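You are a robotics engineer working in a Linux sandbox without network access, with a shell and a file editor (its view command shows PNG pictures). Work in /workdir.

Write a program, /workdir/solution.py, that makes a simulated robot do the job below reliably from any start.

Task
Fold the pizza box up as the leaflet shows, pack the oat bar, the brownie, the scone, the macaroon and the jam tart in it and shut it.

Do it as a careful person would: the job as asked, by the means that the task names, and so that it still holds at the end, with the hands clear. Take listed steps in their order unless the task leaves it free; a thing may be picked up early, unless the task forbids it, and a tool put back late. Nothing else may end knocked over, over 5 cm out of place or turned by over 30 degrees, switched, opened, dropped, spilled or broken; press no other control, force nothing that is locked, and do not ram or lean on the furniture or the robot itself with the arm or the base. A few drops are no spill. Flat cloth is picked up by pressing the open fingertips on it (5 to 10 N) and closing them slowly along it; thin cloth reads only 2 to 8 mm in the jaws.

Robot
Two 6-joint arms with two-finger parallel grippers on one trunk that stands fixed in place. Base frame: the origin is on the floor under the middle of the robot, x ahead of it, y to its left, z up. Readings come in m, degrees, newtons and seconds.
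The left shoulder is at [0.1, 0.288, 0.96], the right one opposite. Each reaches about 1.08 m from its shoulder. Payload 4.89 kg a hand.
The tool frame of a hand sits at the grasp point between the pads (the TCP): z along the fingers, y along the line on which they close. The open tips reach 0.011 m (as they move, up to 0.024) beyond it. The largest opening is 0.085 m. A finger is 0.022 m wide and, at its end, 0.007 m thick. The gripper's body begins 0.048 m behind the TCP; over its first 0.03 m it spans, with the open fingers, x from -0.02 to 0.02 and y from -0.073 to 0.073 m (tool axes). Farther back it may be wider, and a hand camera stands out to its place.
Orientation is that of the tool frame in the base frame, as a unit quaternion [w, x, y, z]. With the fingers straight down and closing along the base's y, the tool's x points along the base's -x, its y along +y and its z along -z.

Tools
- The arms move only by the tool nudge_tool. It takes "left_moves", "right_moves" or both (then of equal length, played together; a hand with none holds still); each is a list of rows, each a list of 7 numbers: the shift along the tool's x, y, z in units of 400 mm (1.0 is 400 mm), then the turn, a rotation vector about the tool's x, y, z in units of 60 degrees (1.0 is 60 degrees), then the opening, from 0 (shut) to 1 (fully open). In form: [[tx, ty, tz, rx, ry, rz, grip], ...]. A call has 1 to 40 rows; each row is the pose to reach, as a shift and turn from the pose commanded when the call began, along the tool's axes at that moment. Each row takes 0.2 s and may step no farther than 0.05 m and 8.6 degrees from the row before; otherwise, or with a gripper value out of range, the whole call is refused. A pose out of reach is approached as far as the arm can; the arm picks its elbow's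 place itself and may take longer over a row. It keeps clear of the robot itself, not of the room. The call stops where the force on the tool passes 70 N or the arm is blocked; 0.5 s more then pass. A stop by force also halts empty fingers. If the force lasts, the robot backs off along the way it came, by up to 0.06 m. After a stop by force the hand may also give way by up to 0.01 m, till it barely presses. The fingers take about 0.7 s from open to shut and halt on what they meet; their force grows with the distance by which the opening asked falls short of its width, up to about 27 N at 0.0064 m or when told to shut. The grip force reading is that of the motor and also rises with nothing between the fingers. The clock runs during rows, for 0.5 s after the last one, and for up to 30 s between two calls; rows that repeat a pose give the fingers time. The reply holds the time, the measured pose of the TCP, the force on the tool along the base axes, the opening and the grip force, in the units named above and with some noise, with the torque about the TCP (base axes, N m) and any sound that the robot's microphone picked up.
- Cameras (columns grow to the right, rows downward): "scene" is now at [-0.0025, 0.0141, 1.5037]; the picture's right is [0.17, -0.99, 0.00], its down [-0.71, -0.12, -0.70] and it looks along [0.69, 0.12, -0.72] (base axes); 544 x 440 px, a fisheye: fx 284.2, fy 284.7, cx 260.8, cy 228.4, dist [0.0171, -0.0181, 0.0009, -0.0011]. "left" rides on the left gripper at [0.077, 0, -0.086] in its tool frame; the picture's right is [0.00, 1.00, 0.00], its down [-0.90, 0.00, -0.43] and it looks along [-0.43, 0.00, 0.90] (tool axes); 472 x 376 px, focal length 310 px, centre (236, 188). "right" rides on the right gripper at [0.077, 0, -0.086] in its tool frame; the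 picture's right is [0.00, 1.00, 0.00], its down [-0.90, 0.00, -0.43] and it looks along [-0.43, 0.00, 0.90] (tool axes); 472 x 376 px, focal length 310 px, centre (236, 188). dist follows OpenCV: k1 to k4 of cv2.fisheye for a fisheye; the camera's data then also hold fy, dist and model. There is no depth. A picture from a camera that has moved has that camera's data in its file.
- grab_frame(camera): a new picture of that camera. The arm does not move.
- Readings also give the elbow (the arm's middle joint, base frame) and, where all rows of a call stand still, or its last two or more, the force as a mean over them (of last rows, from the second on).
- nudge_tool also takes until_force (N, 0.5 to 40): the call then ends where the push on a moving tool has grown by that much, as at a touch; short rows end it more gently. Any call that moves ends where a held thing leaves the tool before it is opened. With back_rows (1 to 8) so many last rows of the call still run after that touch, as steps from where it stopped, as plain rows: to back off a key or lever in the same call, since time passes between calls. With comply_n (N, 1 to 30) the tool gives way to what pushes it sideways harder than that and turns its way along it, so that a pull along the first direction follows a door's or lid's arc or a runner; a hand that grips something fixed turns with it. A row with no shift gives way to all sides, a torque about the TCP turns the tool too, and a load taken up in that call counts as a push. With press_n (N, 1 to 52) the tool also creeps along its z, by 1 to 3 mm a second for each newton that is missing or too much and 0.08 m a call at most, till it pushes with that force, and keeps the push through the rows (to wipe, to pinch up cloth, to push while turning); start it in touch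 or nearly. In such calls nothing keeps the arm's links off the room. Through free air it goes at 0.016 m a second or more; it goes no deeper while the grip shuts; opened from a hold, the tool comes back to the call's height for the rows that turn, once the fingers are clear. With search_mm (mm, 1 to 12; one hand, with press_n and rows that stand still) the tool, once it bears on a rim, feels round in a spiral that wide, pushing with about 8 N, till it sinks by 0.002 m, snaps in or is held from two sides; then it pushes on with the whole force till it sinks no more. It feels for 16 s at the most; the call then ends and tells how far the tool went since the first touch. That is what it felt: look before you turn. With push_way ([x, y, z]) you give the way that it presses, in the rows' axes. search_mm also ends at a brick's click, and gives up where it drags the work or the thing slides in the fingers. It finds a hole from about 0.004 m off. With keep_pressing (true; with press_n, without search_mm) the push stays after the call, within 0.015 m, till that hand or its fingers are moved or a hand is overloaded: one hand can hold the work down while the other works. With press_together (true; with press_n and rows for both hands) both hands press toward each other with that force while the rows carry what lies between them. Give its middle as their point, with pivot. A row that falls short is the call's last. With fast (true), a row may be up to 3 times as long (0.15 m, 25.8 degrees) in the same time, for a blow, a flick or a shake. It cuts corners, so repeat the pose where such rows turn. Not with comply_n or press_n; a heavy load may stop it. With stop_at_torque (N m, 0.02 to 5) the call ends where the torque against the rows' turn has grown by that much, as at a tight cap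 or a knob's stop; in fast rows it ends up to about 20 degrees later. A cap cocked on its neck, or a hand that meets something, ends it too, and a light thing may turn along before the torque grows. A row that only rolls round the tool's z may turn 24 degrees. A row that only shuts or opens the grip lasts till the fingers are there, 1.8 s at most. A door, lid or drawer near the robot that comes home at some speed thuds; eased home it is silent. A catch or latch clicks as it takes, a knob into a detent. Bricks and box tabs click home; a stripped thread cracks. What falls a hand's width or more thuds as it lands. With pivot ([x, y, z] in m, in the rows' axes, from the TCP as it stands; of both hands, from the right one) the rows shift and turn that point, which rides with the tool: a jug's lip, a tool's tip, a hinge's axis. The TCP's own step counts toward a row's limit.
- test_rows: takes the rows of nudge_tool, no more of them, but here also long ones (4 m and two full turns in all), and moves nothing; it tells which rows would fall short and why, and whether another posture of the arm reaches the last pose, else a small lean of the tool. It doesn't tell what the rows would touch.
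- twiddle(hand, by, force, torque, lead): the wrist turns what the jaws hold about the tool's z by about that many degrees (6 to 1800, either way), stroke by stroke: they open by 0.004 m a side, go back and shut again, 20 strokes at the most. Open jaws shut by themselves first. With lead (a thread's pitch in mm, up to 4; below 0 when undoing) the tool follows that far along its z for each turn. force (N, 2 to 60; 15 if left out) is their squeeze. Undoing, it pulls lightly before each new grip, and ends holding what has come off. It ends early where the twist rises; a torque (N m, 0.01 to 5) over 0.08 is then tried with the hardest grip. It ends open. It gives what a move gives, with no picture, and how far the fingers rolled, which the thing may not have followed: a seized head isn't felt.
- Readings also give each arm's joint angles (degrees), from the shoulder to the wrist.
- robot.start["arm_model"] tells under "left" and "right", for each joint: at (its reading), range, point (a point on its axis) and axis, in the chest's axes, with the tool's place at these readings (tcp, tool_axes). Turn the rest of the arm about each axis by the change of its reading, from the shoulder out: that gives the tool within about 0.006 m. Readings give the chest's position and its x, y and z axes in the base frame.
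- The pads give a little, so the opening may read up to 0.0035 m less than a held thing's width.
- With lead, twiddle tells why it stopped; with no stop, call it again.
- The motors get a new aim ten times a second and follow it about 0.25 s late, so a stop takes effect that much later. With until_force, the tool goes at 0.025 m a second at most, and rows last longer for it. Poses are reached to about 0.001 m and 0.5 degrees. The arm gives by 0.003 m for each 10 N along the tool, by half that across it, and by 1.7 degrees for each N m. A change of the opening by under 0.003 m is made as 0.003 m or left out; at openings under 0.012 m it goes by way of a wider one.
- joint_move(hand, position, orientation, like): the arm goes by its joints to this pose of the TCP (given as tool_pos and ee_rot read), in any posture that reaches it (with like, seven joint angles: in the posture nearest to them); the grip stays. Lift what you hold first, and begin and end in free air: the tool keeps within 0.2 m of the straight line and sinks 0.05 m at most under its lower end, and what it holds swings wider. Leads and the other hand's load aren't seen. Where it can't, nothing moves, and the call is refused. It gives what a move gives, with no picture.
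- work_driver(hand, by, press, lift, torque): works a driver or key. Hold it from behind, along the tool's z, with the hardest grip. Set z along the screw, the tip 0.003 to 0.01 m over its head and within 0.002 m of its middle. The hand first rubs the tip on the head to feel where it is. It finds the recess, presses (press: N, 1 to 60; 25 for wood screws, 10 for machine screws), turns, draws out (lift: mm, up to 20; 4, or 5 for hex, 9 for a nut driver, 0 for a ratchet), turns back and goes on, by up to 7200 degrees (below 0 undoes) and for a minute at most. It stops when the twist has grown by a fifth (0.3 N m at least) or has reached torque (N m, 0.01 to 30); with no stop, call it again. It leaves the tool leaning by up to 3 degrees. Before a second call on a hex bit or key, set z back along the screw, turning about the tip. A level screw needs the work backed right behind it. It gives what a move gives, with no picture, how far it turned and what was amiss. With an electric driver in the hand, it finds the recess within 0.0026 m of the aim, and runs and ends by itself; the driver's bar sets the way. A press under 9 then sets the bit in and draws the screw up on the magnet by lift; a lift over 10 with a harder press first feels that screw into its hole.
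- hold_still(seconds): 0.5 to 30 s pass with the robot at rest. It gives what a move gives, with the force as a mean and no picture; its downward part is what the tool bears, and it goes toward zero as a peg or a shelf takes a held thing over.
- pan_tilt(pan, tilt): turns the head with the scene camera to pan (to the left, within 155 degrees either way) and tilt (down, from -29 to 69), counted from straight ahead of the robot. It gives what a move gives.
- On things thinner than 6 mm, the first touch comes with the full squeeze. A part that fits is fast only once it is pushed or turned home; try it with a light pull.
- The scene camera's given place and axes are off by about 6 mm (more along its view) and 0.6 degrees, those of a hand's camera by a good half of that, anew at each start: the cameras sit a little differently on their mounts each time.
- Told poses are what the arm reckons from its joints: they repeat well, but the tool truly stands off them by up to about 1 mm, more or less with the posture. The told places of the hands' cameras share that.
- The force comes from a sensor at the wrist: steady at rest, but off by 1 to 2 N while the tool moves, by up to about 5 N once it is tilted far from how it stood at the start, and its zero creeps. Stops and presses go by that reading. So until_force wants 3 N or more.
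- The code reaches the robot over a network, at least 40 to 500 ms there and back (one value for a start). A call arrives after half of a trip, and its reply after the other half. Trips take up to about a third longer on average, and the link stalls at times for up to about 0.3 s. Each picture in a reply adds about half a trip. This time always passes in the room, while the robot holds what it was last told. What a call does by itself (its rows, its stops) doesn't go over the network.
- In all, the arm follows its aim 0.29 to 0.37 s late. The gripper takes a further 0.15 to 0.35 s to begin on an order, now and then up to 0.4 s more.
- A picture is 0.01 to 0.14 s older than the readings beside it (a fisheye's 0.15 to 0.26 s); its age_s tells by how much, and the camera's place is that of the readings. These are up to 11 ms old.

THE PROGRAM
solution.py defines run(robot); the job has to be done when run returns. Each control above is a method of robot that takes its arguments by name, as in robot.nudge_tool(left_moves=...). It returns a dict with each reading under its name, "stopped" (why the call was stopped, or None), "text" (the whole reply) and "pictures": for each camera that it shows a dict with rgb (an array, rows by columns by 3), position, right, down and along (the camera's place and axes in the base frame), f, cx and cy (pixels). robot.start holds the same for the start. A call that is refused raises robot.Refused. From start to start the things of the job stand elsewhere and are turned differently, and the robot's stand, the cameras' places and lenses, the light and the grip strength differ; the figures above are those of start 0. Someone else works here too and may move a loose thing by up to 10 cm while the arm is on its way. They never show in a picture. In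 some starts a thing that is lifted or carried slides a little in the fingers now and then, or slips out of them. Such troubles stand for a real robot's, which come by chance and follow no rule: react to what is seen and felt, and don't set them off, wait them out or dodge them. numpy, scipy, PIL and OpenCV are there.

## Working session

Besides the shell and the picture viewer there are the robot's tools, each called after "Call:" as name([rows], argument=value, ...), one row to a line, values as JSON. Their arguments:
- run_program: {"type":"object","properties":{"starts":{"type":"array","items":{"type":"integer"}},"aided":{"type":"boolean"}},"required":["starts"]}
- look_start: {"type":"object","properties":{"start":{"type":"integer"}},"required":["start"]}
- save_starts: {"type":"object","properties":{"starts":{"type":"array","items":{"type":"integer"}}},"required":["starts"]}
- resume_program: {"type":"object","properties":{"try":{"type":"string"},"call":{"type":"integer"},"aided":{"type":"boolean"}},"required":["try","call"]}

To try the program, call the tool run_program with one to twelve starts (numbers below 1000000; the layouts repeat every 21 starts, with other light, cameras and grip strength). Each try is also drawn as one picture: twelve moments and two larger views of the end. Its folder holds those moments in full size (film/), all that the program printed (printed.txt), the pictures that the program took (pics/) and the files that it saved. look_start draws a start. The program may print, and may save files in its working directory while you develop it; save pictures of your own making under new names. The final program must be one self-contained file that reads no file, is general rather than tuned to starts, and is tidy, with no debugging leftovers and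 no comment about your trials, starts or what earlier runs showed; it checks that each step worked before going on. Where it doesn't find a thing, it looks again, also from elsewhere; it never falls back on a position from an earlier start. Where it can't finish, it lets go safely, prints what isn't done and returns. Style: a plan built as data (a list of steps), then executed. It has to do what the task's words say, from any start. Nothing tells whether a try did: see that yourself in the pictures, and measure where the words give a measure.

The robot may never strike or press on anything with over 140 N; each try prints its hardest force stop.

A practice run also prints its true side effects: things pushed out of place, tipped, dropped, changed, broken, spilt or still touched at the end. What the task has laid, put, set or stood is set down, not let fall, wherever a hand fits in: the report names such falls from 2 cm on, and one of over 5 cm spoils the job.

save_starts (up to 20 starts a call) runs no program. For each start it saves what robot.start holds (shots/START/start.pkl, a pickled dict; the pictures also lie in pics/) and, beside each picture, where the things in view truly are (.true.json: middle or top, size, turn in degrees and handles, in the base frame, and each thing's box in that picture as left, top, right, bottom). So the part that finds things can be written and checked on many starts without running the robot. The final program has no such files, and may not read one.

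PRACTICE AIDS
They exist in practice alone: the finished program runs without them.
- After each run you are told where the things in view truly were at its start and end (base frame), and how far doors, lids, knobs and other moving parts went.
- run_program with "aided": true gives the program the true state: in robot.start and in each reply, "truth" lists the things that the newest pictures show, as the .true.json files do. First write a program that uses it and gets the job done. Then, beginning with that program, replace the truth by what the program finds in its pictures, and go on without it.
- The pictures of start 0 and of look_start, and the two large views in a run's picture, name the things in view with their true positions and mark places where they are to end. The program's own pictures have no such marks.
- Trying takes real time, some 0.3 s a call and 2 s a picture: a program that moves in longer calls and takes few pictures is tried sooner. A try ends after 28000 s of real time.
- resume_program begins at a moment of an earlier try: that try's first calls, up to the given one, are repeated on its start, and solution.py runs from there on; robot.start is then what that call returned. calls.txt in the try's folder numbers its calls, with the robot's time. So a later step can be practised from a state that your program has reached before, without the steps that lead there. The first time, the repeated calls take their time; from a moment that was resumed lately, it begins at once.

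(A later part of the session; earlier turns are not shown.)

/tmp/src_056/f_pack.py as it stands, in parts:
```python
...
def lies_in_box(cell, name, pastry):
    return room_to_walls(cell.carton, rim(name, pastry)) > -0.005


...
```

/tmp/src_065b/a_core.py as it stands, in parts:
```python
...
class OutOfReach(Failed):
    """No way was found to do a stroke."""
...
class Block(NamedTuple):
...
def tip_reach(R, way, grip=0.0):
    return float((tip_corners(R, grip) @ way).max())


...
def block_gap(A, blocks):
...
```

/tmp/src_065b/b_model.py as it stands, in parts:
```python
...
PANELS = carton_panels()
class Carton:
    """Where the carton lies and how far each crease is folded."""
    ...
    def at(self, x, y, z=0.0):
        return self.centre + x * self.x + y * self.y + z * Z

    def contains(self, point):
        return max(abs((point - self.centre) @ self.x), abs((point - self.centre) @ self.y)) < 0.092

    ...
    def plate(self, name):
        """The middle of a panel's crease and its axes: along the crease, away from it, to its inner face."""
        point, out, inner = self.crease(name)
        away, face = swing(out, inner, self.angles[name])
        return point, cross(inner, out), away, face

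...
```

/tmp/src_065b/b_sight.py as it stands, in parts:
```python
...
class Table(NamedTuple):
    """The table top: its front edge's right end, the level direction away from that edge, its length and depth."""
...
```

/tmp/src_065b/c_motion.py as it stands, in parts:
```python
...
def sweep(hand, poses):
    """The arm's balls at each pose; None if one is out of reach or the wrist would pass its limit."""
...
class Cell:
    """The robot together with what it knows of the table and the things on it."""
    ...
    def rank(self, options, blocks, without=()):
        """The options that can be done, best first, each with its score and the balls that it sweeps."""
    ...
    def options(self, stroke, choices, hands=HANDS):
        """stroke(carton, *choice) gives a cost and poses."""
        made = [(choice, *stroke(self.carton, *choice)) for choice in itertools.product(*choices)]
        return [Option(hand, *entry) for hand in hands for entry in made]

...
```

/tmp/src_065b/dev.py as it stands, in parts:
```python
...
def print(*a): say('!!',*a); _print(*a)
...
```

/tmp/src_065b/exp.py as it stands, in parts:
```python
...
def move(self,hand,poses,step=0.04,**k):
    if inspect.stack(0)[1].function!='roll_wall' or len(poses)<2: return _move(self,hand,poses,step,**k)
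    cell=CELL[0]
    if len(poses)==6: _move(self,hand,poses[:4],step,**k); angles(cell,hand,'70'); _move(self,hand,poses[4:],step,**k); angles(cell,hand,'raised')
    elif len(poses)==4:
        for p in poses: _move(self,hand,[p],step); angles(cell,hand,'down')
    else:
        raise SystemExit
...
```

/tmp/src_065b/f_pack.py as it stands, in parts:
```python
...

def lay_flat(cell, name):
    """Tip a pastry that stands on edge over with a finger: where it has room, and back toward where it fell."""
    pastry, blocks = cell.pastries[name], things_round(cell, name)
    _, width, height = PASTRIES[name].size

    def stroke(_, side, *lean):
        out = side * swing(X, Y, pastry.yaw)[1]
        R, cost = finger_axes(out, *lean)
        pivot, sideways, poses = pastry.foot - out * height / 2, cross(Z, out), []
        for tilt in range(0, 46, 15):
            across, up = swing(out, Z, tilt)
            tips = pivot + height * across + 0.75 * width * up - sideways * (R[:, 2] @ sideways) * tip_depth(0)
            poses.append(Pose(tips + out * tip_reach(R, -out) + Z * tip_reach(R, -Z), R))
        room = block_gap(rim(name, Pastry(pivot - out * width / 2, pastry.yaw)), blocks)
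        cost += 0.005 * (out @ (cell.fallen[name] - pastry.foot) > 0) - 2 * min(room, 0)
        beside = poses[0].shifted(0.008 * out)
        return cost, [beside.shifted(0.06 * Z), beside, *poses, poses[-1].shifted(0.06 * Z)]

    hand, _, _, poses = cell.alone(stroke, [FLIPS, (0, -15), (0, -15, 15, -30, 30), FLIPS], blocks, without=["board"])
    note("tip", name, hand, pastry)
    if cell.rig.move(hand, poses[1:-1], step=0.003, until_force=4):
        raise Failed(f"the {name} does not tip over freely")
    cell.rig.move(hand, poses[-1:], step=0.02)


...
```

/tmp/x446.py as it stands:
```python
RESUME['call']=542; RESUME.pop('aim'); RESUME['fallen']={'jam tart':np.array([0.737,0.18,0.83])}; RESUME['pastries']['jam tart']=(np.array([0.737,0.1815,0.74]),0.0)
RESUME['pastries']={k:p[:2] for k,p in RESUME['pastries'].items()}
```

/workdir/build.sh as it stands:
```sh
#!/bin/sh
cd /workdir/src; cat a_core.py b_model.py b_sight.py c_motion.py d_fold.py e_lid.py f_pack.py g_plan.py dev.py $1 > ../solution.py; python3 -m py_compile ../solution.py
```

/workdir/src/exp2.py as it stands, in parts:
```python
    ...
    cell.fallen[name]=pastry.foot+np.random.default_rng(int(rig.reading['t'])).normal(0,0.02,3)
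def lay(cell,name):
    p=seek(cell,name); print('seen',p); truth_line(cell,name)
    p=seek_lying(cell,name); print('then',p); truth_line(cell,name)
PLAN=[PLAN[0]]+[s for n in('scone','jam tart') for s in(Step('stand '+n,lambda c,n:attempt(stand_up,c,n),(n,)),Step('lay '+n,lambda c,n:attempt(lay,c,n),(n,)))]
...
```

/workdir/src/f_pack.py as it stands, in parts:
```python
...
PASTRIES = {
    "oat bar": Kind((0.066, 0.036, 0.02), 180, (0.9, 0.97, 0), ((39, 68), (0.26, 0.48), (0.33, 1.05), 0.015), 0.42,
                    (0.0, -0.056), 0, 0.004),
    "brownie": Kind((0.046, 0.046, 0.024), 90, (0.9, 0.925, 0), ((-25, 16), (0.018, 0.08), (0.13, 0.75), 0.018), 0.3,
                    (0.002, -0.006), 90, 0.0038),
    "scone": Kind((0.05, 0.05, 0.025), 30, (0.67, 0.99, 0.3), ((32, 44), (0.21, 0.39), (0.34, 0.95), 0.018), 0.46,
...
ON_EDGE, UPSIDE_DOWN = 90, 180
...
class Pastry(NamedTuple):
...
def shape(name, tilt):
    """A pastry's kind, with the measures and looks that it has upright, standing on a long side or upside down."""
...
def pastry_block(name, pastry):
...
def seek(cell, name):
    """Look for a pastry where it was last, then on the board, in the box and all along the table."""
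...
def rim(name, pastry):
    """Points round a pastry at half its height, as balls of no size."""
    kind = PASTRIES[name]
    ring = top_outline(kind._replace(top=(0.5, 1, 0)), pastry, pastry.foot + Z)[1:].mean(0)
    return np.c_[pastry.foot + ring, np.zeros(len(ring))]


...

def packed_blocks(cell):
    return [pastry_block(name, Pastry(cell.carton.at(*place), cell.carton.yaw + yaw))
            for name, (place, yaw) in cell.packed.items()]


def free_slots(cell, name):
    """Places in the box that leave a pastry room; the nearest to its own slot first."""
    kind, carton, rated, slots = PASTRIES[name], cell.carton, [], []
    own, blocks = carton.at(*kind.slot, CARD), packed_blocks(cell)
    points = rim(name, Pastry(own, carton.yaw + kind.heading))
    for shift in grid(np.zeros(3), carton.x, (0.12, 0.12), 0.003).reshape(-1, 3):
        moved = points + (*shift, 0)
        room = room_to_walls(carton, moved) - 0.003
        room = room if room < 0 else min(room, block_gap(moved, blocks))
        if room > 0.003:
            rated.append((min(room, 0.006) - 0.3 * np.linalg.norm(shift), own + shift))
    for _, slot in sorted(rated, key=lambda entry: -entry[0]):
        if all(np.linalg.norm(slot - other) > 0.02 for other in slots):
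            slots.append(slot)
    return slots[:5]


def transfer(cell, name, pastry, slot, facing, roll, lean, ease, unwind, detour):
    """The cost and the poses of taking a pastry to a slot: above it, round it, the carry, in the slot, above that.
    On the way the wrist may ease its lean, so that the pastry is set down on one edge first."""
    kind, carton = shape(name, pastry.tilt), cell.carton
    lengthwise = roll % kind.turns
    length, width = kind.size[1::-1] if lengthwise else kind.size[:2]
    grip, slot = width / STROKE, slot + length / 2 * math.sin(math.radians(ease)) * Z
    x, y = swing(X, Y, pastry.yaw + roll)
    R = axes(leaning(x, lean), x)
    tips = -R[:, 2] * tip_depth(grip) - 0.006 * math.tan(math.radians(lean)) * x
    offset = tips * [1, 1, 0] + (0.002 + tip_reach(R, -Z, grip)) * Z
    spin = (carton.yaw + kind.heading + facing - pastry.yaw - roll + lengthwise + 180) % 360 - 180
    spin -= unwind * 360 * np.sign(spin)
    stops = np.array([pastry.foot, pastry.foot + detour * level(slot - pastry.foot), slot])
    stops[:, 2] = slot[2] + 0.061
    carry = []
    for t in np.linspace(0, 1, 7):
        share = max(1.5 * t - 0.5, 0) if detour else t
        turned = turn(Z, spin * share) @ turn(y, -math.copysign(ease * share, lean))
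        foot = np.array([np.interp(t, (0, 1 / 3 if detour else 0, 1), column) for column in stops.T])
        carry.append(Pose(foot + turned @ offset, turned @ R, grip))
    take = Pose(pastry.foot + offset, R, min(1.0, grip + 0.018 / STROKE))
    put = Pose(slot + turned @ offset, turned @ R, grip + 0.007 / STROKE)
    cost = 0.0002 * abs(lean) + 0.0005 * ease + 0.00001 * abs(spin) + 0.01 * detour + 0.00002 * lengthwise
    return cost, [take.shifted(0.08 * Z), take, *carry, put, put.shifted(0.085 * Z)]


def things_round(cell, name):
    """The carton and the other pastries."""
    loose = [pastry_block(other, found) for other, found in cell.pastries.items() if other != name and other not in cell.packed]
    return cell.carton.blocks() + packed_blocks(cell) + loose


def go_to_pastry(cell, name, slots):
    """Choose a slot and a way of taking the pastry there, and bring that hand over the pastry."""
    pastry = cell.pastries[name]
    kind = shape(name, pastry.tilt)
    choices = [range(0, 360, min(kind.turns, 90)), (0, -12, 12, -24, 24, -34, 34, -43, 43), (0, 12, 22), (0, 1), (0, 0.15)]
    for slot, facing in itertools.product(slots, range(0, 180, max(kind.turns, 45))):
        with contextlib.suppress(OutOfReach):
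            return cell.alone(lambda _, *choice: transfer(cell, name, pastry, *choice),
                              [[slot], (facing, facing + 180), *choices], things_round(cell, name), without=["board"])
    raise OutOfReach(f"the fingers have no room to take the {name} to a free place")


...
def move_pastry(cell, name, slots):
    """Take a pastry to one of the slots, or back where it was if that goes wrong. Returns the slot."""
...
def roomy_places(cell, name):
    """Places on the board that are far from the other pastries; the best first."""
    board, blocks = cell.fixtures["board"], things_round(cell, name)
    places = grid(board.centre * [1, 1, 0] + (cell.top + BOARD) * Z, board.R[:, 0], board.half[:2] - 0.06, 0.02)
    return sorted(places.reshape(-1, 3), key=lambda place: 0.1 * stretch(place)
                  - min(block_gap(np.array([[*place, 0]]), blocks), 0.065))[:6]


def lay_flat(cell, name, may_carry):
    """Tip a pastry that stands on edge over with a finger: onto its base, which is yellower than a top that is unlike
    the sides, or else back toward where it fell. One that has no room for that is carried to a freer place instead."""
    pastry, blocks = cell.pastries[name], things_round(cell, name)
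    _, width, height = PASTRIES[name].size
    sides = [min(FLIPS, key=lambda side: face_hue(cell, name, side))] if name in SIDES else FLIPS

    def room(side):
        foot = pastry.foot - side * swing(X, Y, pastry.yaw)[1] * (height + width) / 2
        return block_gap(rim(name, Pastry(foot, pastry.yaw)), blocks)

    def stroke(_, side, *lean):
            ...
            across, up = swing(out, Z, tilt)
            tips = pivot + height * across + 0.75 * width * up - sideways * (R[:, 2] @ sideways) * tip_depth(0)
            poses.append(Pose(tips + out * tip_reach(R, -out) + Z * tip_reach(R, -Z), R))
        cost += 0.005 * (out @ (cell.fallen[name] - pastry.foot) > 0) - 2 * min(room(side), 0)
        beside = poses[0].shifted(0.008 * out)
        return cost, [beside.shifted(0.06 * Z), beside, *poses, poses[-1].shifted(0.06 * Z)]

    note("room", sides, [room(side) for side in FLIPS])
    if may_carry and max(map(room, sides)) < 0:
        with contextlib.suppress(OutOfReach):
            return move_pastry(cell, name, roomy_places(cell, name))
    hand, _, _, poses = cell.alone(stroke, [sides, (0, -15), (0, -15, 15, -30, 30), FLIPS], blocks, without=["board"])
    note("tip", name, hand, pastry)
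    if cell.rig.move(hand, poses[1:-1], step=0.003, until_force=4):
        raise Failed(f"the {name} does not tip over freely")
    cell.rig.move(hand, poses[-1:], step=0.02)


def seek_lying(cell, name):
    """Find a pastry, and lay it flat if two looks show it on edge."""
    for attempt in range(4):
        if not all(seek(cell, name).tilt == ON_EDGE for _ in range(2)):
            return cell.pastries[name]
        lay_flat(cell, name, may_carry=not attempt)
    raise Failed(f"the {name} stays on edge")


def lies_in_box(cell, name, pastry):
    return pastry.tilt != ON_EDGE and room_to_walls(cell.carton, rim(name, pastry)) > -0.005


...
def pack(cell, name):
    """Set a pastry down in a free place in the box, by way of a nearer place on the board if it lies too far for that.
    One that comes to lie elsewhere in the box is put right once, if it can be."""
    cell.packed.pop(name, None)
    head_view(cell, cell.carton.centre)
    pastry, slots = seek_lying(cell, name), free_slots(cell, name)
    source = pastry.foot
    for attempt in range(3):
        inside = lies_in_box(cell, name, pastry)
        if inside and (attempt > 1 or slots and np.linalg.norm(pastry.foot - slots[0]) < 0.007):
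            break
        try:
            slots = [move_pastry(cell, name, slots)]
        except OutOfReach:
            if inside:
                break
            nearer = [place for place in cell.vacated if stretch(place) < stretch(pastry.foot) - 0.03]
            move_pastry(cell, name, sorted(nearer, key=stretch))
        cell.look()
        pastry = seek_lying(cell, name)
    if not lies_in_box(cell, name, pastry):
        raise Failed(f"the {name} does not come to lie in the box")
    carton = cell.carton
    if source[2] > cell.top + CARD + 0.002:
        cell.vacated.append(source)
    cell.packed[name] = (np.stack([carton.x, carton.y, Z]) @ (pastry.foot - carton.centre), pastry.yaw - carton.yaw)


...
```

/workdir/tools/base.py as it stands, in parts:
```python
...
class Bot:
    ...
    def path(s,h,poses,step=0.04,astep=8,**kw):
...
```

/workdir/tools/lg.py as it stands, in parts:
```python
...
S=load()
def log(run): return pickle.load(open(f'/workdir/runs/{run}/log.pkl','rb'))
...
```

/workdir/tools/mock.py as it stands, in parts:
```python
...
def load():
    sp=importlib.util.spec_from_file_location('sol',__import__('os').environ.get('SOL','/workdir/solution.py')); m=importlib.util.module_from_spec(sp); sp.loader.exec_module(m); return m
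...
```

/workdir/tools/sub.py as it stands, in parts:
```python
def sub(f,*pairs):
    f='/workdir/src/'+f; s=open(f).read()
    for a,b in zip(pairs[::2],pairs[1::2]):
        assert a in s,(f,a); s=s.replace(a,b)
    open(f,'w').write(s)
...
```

```bash
cd /workdir; grep -v "hold_still\|grab_frame\|park<\|pan_tilt" runs/067_start446/trace.txt | cut -c1-210 | head -60
```

```text
variant 3
== pack the jam tart
     true {'fw': 89, 'wt': 90, 'iw': 89, 'ns': 89, 'nfe': 90, 'nbe': 91, 'fs': 89, 'ffe': 90, 'fbe': 90}
546 1277.1 left join<travel<search_from<seek n8  p[0.7256, 0.1858, 0.9524] F[0.2, 1.3, 1.3] w0.0852 g0.0 oF[0.0, -0.0, -1.0]  
     spot 1 {'oat bar': [1.0, -1.0, -0.0], 'brownie': [0.0, 0.0, -0.0], 'scone': [0.0, -1.0, -0.0], 'macaroon': [-1.0, -0.0, -0.0], 'jam tart': [3.0, -1.0, 6.0]} missed []
549 1280.5 left join<travel<search_from<seek n2  p[0.6835, 0.1967, 0.9519] F[0.6, 1.4, 1.2] w0.0852 g0.0 oF[0.0, -1.0, -1.0]  
     spot 2 {'brownie': [0.0, 1.0, -0.0], 'macaroon': [0.0, -0.0, -0.0], 'scone': [0.0, -1.0, -0.0]} missed ['oat bar', 'jam tart']
552 1291.4 left join<travel<search_from<seek n40  p[0.6876, 0.1956, 0.9521] F[-0.9, 1.2, 1.5] w0.0852 g0.2 oF[0.0, -0.0, -1.0]  
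553 1292.7 left join<travel<search_from<seek n3  p[0.6879, 0.1951, 0.952] F[-1.0, 1.8, 1.9] w0.0852 g0.0 oF[0.0, -0.0, -1.0]  
     spot 3 {'oat bar': [0.0, -1.0, -0.0], 'scone': [1.0, 0.0, -0.0], 'brownie': [0.0, 1.0, -0.0], 'macaroon': [-1.0, -1.0, -0.0], 'jam tart': [3.0, -1.0, 6.0]} missed []
556 1297.3 left join<travel<face_hue<<lambda> n8  p[0.6613, 0.132, 0.8978] F[0.3, 1.5, 1.6] w0.0852 g0.0 oF[0.0, -0.0, -1.0]  
     true {'bw': 37, 'nwg': 93}
   # face 1 [[11.0, 10.0, 13.0], [10.0, 9.0, 11.0], [9.0, 8.0, 9.0]]
559 1307.0 left join<travel<face_hue<<lambda> n38  p[0.706, 0.2637, 0.8973] F[-1.1, 0.8, 1.6] w0.0852 g0.0 oF[0.0, -0.0, -1.0]  
   # face -1 [[50.0, 50.0, 48.0], [50.0, 46.0, 41.0], [40.0, 36.0, 42.0]]
   # room [1] [-0.001357553172168726, -0.021806639269764668]
562 1322.7 left join<travel<alone<lay_flat n33  p[0.6872, 0.1668, 0.8636] F[-0.1, 1.3, 0.6] w0.0 g25.0 oF[0.0, -0.0, -1.0]  
   # tip jam tart left Pastry(foot=array([0.69508207, 0.19330609, 0.74285164]), yaw=np.float64(164.0), tilt=90)
563 1329.4 left lay_flat<seek_lying<pack n35 {'until_force': 4} p[0.6925, 0.1884, 0.8082] F[0.2, 0.7, 0.8] w0.0 g24.9 oF[0.0, -0.0, -1.0] stopped in row 31 (left hand): the force on the tool changed by as much 
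!! pack the jam tart: the jam tart does not tip over freely
564 1334.4 left back_out<withdraw n21  p[0.6877, 0.165, 0.8392] F[-0.1, 1.2, 0.4] w0.0 g25.1 oF[0.0, -0.0, -1.0]  
565 1335.3 left back_out<withdraw n1  p[0.6877, 0.165, 0.8392] F[0.2, 1.0, 0.8] w0.0 g25.4 oF[0.0, -0.0, -1.0]  
   # again 0.11 [0.    0.005 0.   ] -4.0
573 1348.8 left join<travel<look<find_again n14  p[0.6909, 0.1406, 0.9561] F[-1.5, 1.6, 1.3] w0.0852 g0.1 oF[0.0, -0.0, -1.0]  
     look 8 left ok moved [1.3 0.4] err [1.2 0.2] 0.2 
579 1354.3 left join<travel<search_from<seek n5  p[0.6837, 0.1982, 0.9513] F[-1.2, 1.1, 2.0] w0.0852 g0.2 oF[0.0, -0.0, -1.0]  
     spot 10 {'oat bar': [1.0, 1.0, -0.0], 'scone': [1.0, 1.0, -0.0], 'brownie': [0.0, -0.0, -0.0], 'macaroon': [0.0, 0.0, -0.0], 'jam tart': [2.0, 1.0, 6.0]} missed []
582 1359.3 left join<travel<search_from<seek n10  p[0.6897, 0.2023, 0.9519] F[-1.3, 1.1, 1.3] w0.0852 g0.0 oF[0.0, -0.0, -1.0]  
     spot 11 {'oat bar': [1.0, -0.0, -0.0], 'brownie': [0.0, -0.0, -0.0], 'scone': [1.0, 0.0, -0.0], 'jam tart': [2.0, -0.0, 6.0], 'macaroon': [-1.0, -0.0, -0.0]} missed []
585 1363.9 left join<travel<face_hue<<lambda> n8  p[0.6637, 0.1371, 0.8975] F[0.4, 1.3, 1.1] w0.0852 g0.1 oF[0.0, -0.0, -1.0]  
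   # face 1 [[11.0, 12.0, 12.0], [10.0, 9.0, 10.0], [8.0, 8.0, 9.0]]
588 1373.5 left join<travel<face_hue<<lambda> n38  p[0.7071, 0.2679, 0.8969] F[-1.2, 0.7, 1.5] w0.0852 g0.1 oF[0.0, -0.0, -1.0]  
   # face -1 [[49.0, 50.0, 51.0], [50.0, 48.0, 46.0], [42.0, 37.0, 40.0]]
   # room [1] [-0.0011728475478852945, -0.021869497336138986]
591 1384.6 left join<travel<alone<lay_flat n8  p[0.6908, 0.1701, 0.8638] F[0.5, 1.1, 0.6] w0.0 g25.2 oF[0.0, -0.0, -1.0]  
   # tip jam tart left Pastry(foot=array([0.69615297, 0.19790469, 0.74285164]), yaw=np.float64(167.0), tilt=90)
592 1391.6 left lay_flat<seek_lying<pack n35 {'until_force': 4} p[0.6965, 0.1953, 0.8092] F[0.6, 1.0, 0.1] w0.0 g24.8 oF[0.0, -0.0, -0.0] stopped in row 32 (left hand): the force on the tool changed by as much 
!! pack the jam tart: the jam tart does not tip over freely
593 1396.7 left back_out<withdraw n22  p[0.6902, 0.17, 0.8394] F[0.1, 0.5, 0.2] w0.0 g25.0 oF[0.0, -0.0, -0.0]  
594 1397.6 left back_out<withdraw n1  p[0.6901, 0.17, 0.8392] F[0.3, 0.9, 1.0] w0.0 g25.2 oF[0.0, -0.0, -1.0]  
   # again 0.11 [0.    0.005 0.   ] -4.0
602 1410.9 right join<travel<look<find_again n19  p[0.6866, 0.0953, 0.9498] F[0.6, -0.3, -0.9] w0.0852 g0.1 oF[0.0, 1.0, 1.0]  
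     look 16 right ok moved [1.3 1.7] err [ 0.8 -0.2] 0.3 
608 1415.9 right join<travel<search_from<seek n3  p[0.6581, 0.1605, 0.9442] F[0.4, -0.2, -0.8] w0.0852 g0.1 oF[0.0, 1.0, 0.0]  
     spot 18 {'oat bar': [2.0, -0.0, -0.0], 'brownie': [-1.0, 0.0, -0.0], 'scone': [2.0, -0.0, -0.0], 'jam tart': [2.0, 5.0, 6.0], 'macaroon': [1.0, -0.0, -0.0]} missed []
611 1423.4 right join<travel<search_from<seek n22  p[0.6895, 0.2261, 0.9508] F[0.6, -0.6, -0.9] w0.0852 g0.1 oF[0.0, 1.0, 0.0]  
     spot 19 {'oat bar': [1.0, -1.0, -0.0], 'brownie': [1.0, -1.0, -0.0], 'scone': [2.0, -1.0, -0.0], 'macaroon': [1.0, -1.0, -0.0], 'jam tart': [3.0, -1.0, 6.0]} missed []
614 1429.0 right join<travel<face_hue<<lambda> n13  p[0.6745, 0.1321, 0.8961] F[0.1, -0.3, -1.1] w0.0852 g0.1 oF[-0.0, 1.0, 0.0]  
   # face 1 [[14.0, 11.0, 11.0], [9.0, 10.0, 11.0], [9.0, 7.0, 9.0]]
617 1433.8 left join<travel<face_hue<<lambda> n14  p[0.7087, 0.273, 0.8972] F[-0.8, 1.0, 1.4] w0.0852 g0.0 oF[0.0, -0.0, -1.0]  
   # face -1 [[51.0, 50.0, 49.0], [45.0, 43.0, 42.0], [39.0, 40.0, 40.0]]
   # room [1] [-0.0013121451384767466, -0.02209413116513469]
621 1449.3 left join<travel<alone<lay_flat n9  p[0.6955, 0.1737, 0.8631] F[0.1, 1.5, 0.3] w0.0 g25.0 oF[0.0, -0.0, -1.0]  
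   # tip jam tart left Pastry(foot=array([0.69941685, 0.20187392, 0.74285164]), yaw=np.float64(172.0), tilt=90)
622 1456.4 left lay_flat<seek_lying<pack n35 {'until_force': 4} p[0.6999, 0.2017, 0.8091] F[0.1, 0.7, 0.2] w0.0 g25.0 oF[0.0, -0.0, -1.0] stopped in row 33 (left hand): the force on the tool changed by as much 
!! pack the jam tart: the jam tart does not tip over freely
623 1461.7 left back_out<withdraw n23  p[0.6951, 0.1739, 0.839] F[0.3, 1.1, 0.3] w0.0 g25.0 oF[0.0, -0.0, -1.0]  
624 1462.6 left back_out<withdraw n1  p[0.695, 0.1738, 0.8388] F[0.1, 1.1, 0.2] w0.0 g25.3 oF[0.0, -0.0, -1.0]  
   # again 0.11 [0.    0.005 0.   ] -4.0
632 1477.0 right join<travel<look<find_again n19  p[0.6854, 0.0994, 0.952] F[0.5, 0.0, -1.1] w0.0852 g0.1 oF[1.0, 1.0, 0.0]  
```

```bash
cd /workdir && python3 - <<'E'
import sys,re; sys.path.insert(0,'tools')
from sub import *
sub('f_pack.py',
'''    offset = tips * [1, 1, 0] + (0.002 + tip_reach(R, -Z, grip)) * Z
''','''    offset = tips * [1, 1, 0] + ((0.027 if pastry.tilt == ON_EDGE else 0.002) + tip_reach(R, -Z, grip)) * Z
''',
'''and bring that hand over the pastry."""
    pastry = cell.pastries[name]
    kind = shape(name, pastry.tilt)
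    choices = [range(0, 360, min(kind.turns, 90)), (0, -12, 12, -24, 24, -34, 34, -43, 43), (0, 12, 22), (0, 1), (0, 0.15)]
''','''and bring that hand over the pastry.
    One that stands on edge is taken by its faces, higher up than the others reach."""
    pastry = cell.pastries[name]
    kind = shape(name, pastry.tilt)
    rolls, blocks = range(0, 360, min(kind.turns, 90)), things_round(cell, name)
    if pastry.tilt == ON_EDGE:
        rolls, blocks = (0, 180), cell.carton.blocks()
    choices = [rolls, (0, -12, 12, -24, 24, -34, 34, -43, 43), (0, 12, 22), (0, 1), (0, 0.15)]
''',
'''*choices], things_round(cell, name), without''','''*choices], blocks, without''')
E
./build.sh; cat > /tmp/t5.py <<'E'
import sys; sys.path.insert(0,'/workdir/tools')
from lg import *
e=log('067_start446')[3]; d=pickle.load(open('/workdir/runs/065_start446/snaps.pkl','rb'))['pack the jam tart']
c=S.Cell.__new__(S.Cell); c.table=S.Table(*e['table']); c.carton=S.Carton(*e['carton']); c.fixtures={k:S.Block(*b) for k,b in e['fixtures'].items()}
c.pastries={'jam tart':S.Pastry(np.array([0.695,0.1933,0.7428]),164.,90)}; c.packed=e['packed']; c.doubt=0; c.chance=np.random.default_rng(0)
def alone(stroke,choices,blocks,without):
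    r=c.rank(c.options(stroke,choices),blocks,without)
    if not r: print('none'); raise S.OutOfReach()
    print(len(r),r[0][0],r[0][1][:3]); return r[0][1]
c.alone=alone
P=S.roomy_places(c,'jam tart'); print(np.round(P,3)); S.go_to_pastry(c,'jam tart',P)
E
python3 /tmp/t5.py; python3 tools/resume.py 065_start446 'pack the jam' 'pack the jam' /tmp/x446.py
```

```text
[[0.777 0.486 0.75 ]
 [0.791 0.471 0.75 ]
 [0.792 0.499 0.75 ]
 [0.804 0.456 0.75 ]
 [0.805 0.485 0.75 ]
 [0.806 0.513 0.75 ]]
none
none
none
none
none
none
try 065_start446 call 520
Traceback (most recent call last):
  File "/tmp/t5.py", line 11, in <module>
    P=S.roomy_places(c,'jam tart'); print(np.round(P,3)); S.go_to_pastry(c,'jam tart',P)
                                                          ~~~~~~~~~~~~~~^^^^^^^^^^^^^^^^
  File "/workdir/solution.py", line 2199, in go_to_pastry
    raise OutOfReach(f"the fingers have no room to take the {name} to a free place")
sol.OutOfReach: the fingers have no room to take the jam tart to a free place
```

```bash
cd /workdir && sed -n 107,203p src/a_core.py; cat >> /tmp/t5.py <<'E'
E
sed -i 's/; S.go_to_pastry(c,.jam tart.,P)//' /tmp/t5.py; cat >> /tmp/t5.py <<'E'
import itertools
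p=c.pastries['jam tart']; B=c.carton.blocks()
names=[n for n,pn in S.PANELS.items() if (lambda pl:(pl[0]+pl[2]*pn.length/2)[2]>c.carton.centre[2]+S.CARD)(c.carton.plate(n))]
for roll,lean in itertools.product((0,180),(0,12,-12,24,-24)):
    cost,poses=S.transfer(c,'jam tart',p,P[0],0,roll,lean,0,0,0)
    b=S.sweep('left',poses[:3])
    print(roll,lean,b and [(n,round(S.block_gap(b[1],[k]),4)) for n,k in zip(names,B) if S.block_gap(b[1],[k])<0.004],S.sweep('left',poses) is not None)
E
python3 /tmp/t5.py
```

```text
SHOULDER = {"left": np.array([0.06, 0.42, 0.96]), "right": np.array([0.06, -0.42, 0.96])}
MIRROR = {"left": -1.0, "right": 1.0}
UPPER_ARM, FOREARM, STROKE = 0.425, 0.392, 0.085
ROLL_LIMIT = 168
FINGER_BALLS = 8


def tip_depth(grip):
    return 0.024 - 0.013 * grip ** 2.6


def tip_corners(R, grip=0.0):
    """Corners of the fingertips, seen from the TCP."""
    inner = STROKE / 2 * grip
    ys = (-inner - 0.007, -inner, inner, inner + 0.007)
    return np.array([[x, y, tip_depth(grip)] for x in (-0.011, 0.011) for y in ys]) @ R.T


def tip_reach(R, way, grip=0.0):
    return float((tip_corners(R, grip) @ way).max())


def arm_joints(hand, p, z):
    """Places of the arm's joints and the wrist's axis for a tool at p along z; None if out of reach."""
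    s = MIRROR[hand]
    flange = p - 0.242 * z
    out = flange - SHOULDER[hand]
    spread = math.hypot(out[0], out[1])
    if spread < 0.22:
        return None
    ahead, side = swing(X, Y, math.degrees(math.atan2(out[1], out[0]) - s * math.asin(0.134 / spread)))
    axis = cross(z, side)
    if axis @ axis < 0.1:
        return None
    axis = unit(axis)
    wrist = flange - 0.1 * axis
    forearm_end = wrist - s * 0.127 * side
    far, high = (forearm_end - SHOULDER[hand]) @ ahead, forearm_end[2] - SHOULDER[hand][2]
    bend = (far * far + high * high - UPPER_ARM ** 2 - FOREARM ** 2) / (2 * UPPER_ARM * FOREARM)
    if not -0.925 < bend < 0.965:
        return None
    pitch = math.atan2(far, high) - math.atan2(FOREARM * math.sqrt(1 - bend * bend), UPPER_ARM + FOREARM * bend)
    shoulder = SHOULDER[hand] + s * 0.138 * side
    elbow = shoulder + UPPER_ARM * (math.sin(pitch) * ahead + math.cos(pitch) * Z)
    return np.array([shoulder, elbow, elbow - s * 0.131 * side, forearm_end, wrist, flange]), axis


def roll_of(hand, pose):
    """Angle of the last joint; None if the pose is out of reach."""
    arm = arm_joints(hand, pose.p, pose.R[:, 2])
    if arm is None:
        return None
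    x, z = pose.R[:, 0], pose.R[:, 2]
    return math.degrees(math.atan2(x @ cross(arm[1], z), -x @ arm[1]))


def rolled_pose(hand, p, z, roll, grip):
    arm = arm_joints(hand, p, z)
    return arm and Pose(p, axes(z, swing(-arm[1], cross(arm[1], z), roll)[0]), grip)


def hand_balls(grip):
    """Balls (x, y, z, radius) that cover the gripper, in tool axes; the fingers' ends come first."""
    w, t = STROKE / 2 * grip, tip_depth(grip)
    fingers, links = [], []
    for s in (-1, 1):
        knuckle = np.array([0, s * (w + 0.017), t - 0.051])
        crank = np.array([0, s * (0.055 + 0.007 * grip), -0.064 - 0.024 * grip])
        fingers += [(x, s * (w + 0.0035), t - 0.004, 0.005) for x in (-0.007, 0.007)]
        fingers += [(0, s * (w + 0.005), t - 0.016, 0.011), (0, s * (w + 0.008), t - 0.033, 0.012)]
        links += [(*knuckle, 0.018), (*((knuckle + crank) / 2 + s * 0.004 * Y), 0.016), (*crank, 0.014),
                  (0, s * 0.022, -0.083, 0.026)]
    body = [(0, 0, -0.068, 0.028), (0.077, 0, -0.086, 0.021), (0.052, 0, -0.1, 0.013), (-0.042, 0, -0.088, 0.025)]
    body += [(0, 0, z, 0.041) for z in (-0.115, -0.15, -0.185, -0.22)]
    return np.array(fingers + links + body)


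def link_balls():
    """Each ball of the arm as a mix of its joints' places, and the balls' radii."""
    mix, radii, joint = [], [], np.eye(6)
    for k, (count, radius) in enumerate(((7, 0.06), (2, 0.062), (9, 0.045), (4, 0.045), (3, 0.045))):
        mix += [joint[k] * (1 - t) + joint[k + 1] * t for t in np.linspace(0, 1, count)]
        radii += [radius] * count
    caps = [1.2 * joint[4] - 0.2 * joint[5], 1.12 * joint[3] - 0.12 * joint[4]]
    return np.array(mix + caps), np.array(radii + [0.043, 0.045])


LINK_MIX, LINK_RADII = link_balls()


def balls(hand, pose):
    """Balls that cover the gripper and the arm; None if the pose is out of reach."""
    arm = arm_joints(hand, pose.p, pose.R[:, 2])
    if arm is None:
        return None
    gripper = hand_balls(pose.grip)
    gripper[:, :3] = pose.p + gripper[:, :3] @ pose.R.T
[[0.777 0.486 0.75 ]
 [0.791 0.471 0.75 ]
 [0.792 0.499 0.75 ]
 [0.804 0.456 0.75 ]
 [0.805 0.485 0.75 ]
 [0.806 0.513 0.75 ]]
0 0 [('front wall', -0.0023), ('wall top', -0.0068), ('inner wall', -0.0093), ('near front ear', -0.0058)] True
0 12 [('front wall', -0.003), ('wall top', -0.0083), ('inner wall', -0.01), ('near front ear', -0.0065)] True
0 -12 [('front wall', -0.0017), ('wall top', -0.0071), ('inner wall', -0.0087), ('near front ear', -0.0052)] True
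0 24 [('front wall', -0.0035), ('wall top', -0.009), ('inner wall', -0.0105), ('near front ear', -0.007)] True
0 -24 [('front wall', -0.0011), ('wall top', -0.0066), ('inner wall', -0.0081), ('near front ear', -0.0044)] True
180 0 None False
180 12 None False
180 -12 None False
180 24 None False
180 -24 None False
```

```bash
cd /workdir && python3 - <<'E'
import sys,re; sys.path.insert(0,'tools')
from sub import *
sub('f_pack.py',
'''def lay_flat(cell, name, may_carry):
    """Tip a pastry that stands on edge over with a finger: onto its base, which is yellower than a top that is unlike
    the sides, or else back toward where it fell. One that has no room for that is carried to a freer place instead."""
''','''def lay_flat(cell, name):
    """Tip a pastry that stands on edge over with a finger: onto its base, which is yellower than a top that is unlike
    the sides, or else back toward where it fell. One that has no room for that in the box is carried to the board
    instead. Returns whether either could be done."""
''',
'''    if may_carry and max(map(room, sides)) < 0:
        with contextlib.suppress(OutOfReach):
            return move_pastry(cell, name, roomy_places(cell, name))
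''','''    if cell.carton.contains(pastry.foot) and max(map(room, sides)) < 0:
        try:
            move_pastry(cell, name, roomy_places(cell, name))
        except OutOfReach:
            print(f"The {name} stands on edge in the box, with no room for the fingers beside it.")
            return False
        return True
''',
'''    cell.rig.move(hand, poses[-1:], step=0.02)


def seek_lying''','''    cell.rig.move(hand, poses[-1:], step=0.02)
    return True


def seek_lying''',
'''    for attempt in range(4):
        if not all(seek(cell, name).tilt == ON_EDGE for _ in range(2)):
            return cell.pastries[name]
        lay_flat(cell, name, may_carry=not attempt)
''','''    for _ in range(4):
        if not (all(seek(cell, name).tilt == ON_EDGE for _ in range(2)) and lay_flat(cell, name)):
            return cell.pastries[name]
''',
'return pastry.tilt != ON_EDGE and room_to_walls','return room_to_walls',
'''as balls of no size."""
    kind = PASTRIES[name]''','''as balls of no size."""
    kind = shape(name, pastry.tilt)''',
'''def packed_blocks(cell):
    return [pastry_block(name, Pastry(cell.carton.at(*place), cell.carton.yaw + yaw))
            for name, (place, yaw) in cell.packed.items()]
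''','''def packed_blocks(cell, without):
    return [pastry_block(name, Pastry(cell.carton.at(*place), cell.carton.yaw + yaw, tilt))
            for name, (place, yaw, tilt) in cell.packed.items() if name != without]
''',
'CARD), packed_blocks(cell)','CARD), packed_blocks(cell, name)',
'+ packed_blocks(cell) +','+ packed_blocks(cell, name) +',
'''        if inside and (attempt > 1 or slots and np.linalg.norm(pastry.foot - slots[0]) < 0.007):
''','''        if inside and (attempt > 1 or pastry.tilt == ON_EDGE or slots and np.linalg.norm(pastry.foot - slots[0]) < 0.007):
''',
'''    cell.packed[name] = (np.stack([carton.x, carton.y, Z]) @ (pastry.foot - carton.centre), pastry.yaw - carton.yaw)
''','''    place = np.stack([carton.x, carton.y, Z]) @ (pastry.foot - carton.centre)
    cell.packed[name] = (place, pastry.yaw - carton.yaw, pastry.tilt)
''')
E
grep -n "packed" src/[a-g]*.py | grep -v f_pack; echo "RESUME['packed']={k:(*p,0) for k,p in RESUME['packed'].items()}" >> /tmp/x446.py; python3 tools/resume.py 065_start446 'pack the jam' '' /tmp/x446.py
```

```text
src/c_motion.py:49:        self.packed = {}           # place and turn in the box of those that are in it
src/dev.py:34:                    pastries={k:tuple(b) for k,b in self.pastries.items()},packed=dict(self.packed),aim={h:tuple(p) for h,p in self.rig.aim.items()}))
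src/g_plan.py:82:    print("The box is folded, packed and shut.")
try 065_start446 call 520
```

Call:
resume_program(try="065_start446", call=542, aided=true)

```text
start 446: the program ran to its end; ended at 1407 s after 66 calls; force stops 0; side effects: none; picture: runs/068_start446/film.png
truly, at the start (base frame, m): pizza box middle [0.785, 0.035, 0.741], turned -175.0 degrees; oat bar middle [0.769, 0.463, 0.76], turned 128.0 degrees; pizza box inside top [0.786, 0.033, 0.743], turned -175.0 degrees; brownie middle [0.836, 0.389, 0.762], turned 48.0 degrees; scone middle [0.805, 0.547, 0.763], turned 62.0 degrees; macaroon middle [0.866, 0.484, 0.763], turned -48.0 degrees; jam tart middle [0.924, 0.417, 0.76], turned -48.0 degrees; pizza box right side middle [0.669, 0.025, 0.741], turned to 0.0 degrees (shut 90.0, open 0.0); pizza box right back ear middle [0.68, -0.096, 0.741], turned to 0.0 degrees (shut 90.0, open 0.0); pizza box right front ear middle [0.658, 0.147, 0.741], turned to -0.0 degrees (shut 90.0, open 0.0); pizza box right lid wing middle [0.701, -0.215, 0.741], turned to 0.0 degrees (shut 90.0, open 0.0); pizza box back wall middle [0.796, -0.086, 0.741], turned to -0.0 degrees (shut 90.0, open 0.0); pizza box front wall middle [0.775, 0.156, 0.741], turned to -0.0 degrees (shut 90.0, open 0.0); pizza box wall top middle [0.772, 0.185, 0.741], turned to -0.0 degrees (shut 90.0, open 0.0); pizza box lid middle [0.807, -0.202, 0.741], turned to 0.0 degrees (shut 90.0, open 0.0); pizza box inner wall middle [0.77, 0.212, 0.741], turned to 0.0 degrees (shut 90.0, open 0.0)
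truly, at the end (base frame, m): pizza box middle [0.737, 0.131, 0.741], turned 180.0 degrees; pizza box wall top middle [0.738, 0.224, 0.792], turned to 89.6 degrees (shut 90.0, open 0.0); pizza box front wall middle [0.738, 0.228, 0.767], turned to 89.4 degrees (shut 90.0, open 0.0); pizza box right side middle [0.645, 0.131, 0.767], turned to 89.4 degrees (shut 90.0, open 0.0); pizza box lid flap middle [0.738, 0.216, 0.772], turned to 87.5 degrees (shut 90.0, open 0.0); pizza box right lid wing middle [0.651, 0.128, 0.773], turned to 93.1 degrees (shut 90.0, open 0.0)
truly, parts that move: pizza box right side turns from 90 (shut) to 0 (open) degrees: 0 at the start, 0 to 89.4 on the way, 89.4 at the end; pizza box right back ear turns from 90 (shut) to 0 (open) degrees: 0 at the start, 0 to 90.6 on the way, 89.4 at the end; pizza box right front ear turns from 90 (shut) to 0 (open) degrees: -0 at the start, -0 to 89.6 on the way, 89.6 at the end; pizza box right lid wing turns from 90 (shut) to 0 (open) degrees: 0 at the start, 0 to 93.2 on the way, 93.1 at the end; pizza box back wall turns from 90 (shut) to 0 (open) degrees: -0 at the start, -0 to 90.5 on the way, 87.4 at the end; pizza box front wall turns from 90 (shut) to 0 (open) degrees: -0 at the start, -0 to 89.8 on the way, 89.4 at the end; pizza box wall top turns from 90 (shut) to 0 (open) degrees: -0 at the start, -0 to 89.9 on the way, 89.6 at the end; pizza box lid turns from 90 (shut) to 0 (open) degrees: 0 at the start, -0.7 to 92.1 on the way, 92.1 at the end
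The jam tart stands on edge in the box, with no room for the fingers beside it.
The box is folded, packed and shut.
```

```bash
cd /workdir && cat tools/all.sh; ./build.sh; (tools/all.sh > /tmp/all.log 2>&1 &) ; sleep 3; sed 's/^    p=seek_lying(cell,name)/    move_pastry(cell,name,roomy_places(cell,name)); p=seek(cell,name); print("carried",p); truth_line(cell,name)\n    p=seek_lying(cell,name)/' src/exp2.py | sed "s/^def lay(cell,name):/def lay(cell,name):\n    if name not in cell.fallen: return/" > src/exp3.py; tail -n 10 src/exp3.py | cut -c1-150; ./build.sh exp3.py
```

```text
#!/bin/sh
cd /workdir; cp solution.py /tmp/dry_sol.py; export SOL=/tmp/dry_sol.py; python3 tools/m2.py 0 1 2 3 4 5 6 7 8 9 10 > /tmp/m2a.txt 2>&1 & python3 tools/m2.py 11 12 13 14 15 16 17 18 19 20 > /tmp/m2b.txt 2>&1; wait; cat /tmp/m2a.txt /tmp/m2b.txt | cut -c1-200
    cell.fallen[name]=pastry.foot+np.random.default_rng(int(rig.reading['t'])).normal(0,0.02,3)
def lay(cell,name):
    if name not in cell.fallen: return
    p=seek(cell,name); print('seen',p); truth_line(cell,name)
    move_pastry(cell,name,roomy_places(cell,name)); p=seek(cell,name); print("carried",p); truth_line(cell,name)
    p=seek_lying(cell,name); print('then',p); truth_line(cell,name)
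PLAN=[PLAN[0]]+[s for n in('scone','jam tart') for s in(Step('stand '+n,lambda c,n:attempt(stand_up,c,n),(n,)),Step('lay '+n,lambda c,n:attempt(lay,c,
def attempt(f,c,n):
    try: f(c,n)
    except Failed as e: print(f.__name__,n,'failed',e); withdraw(c)
```

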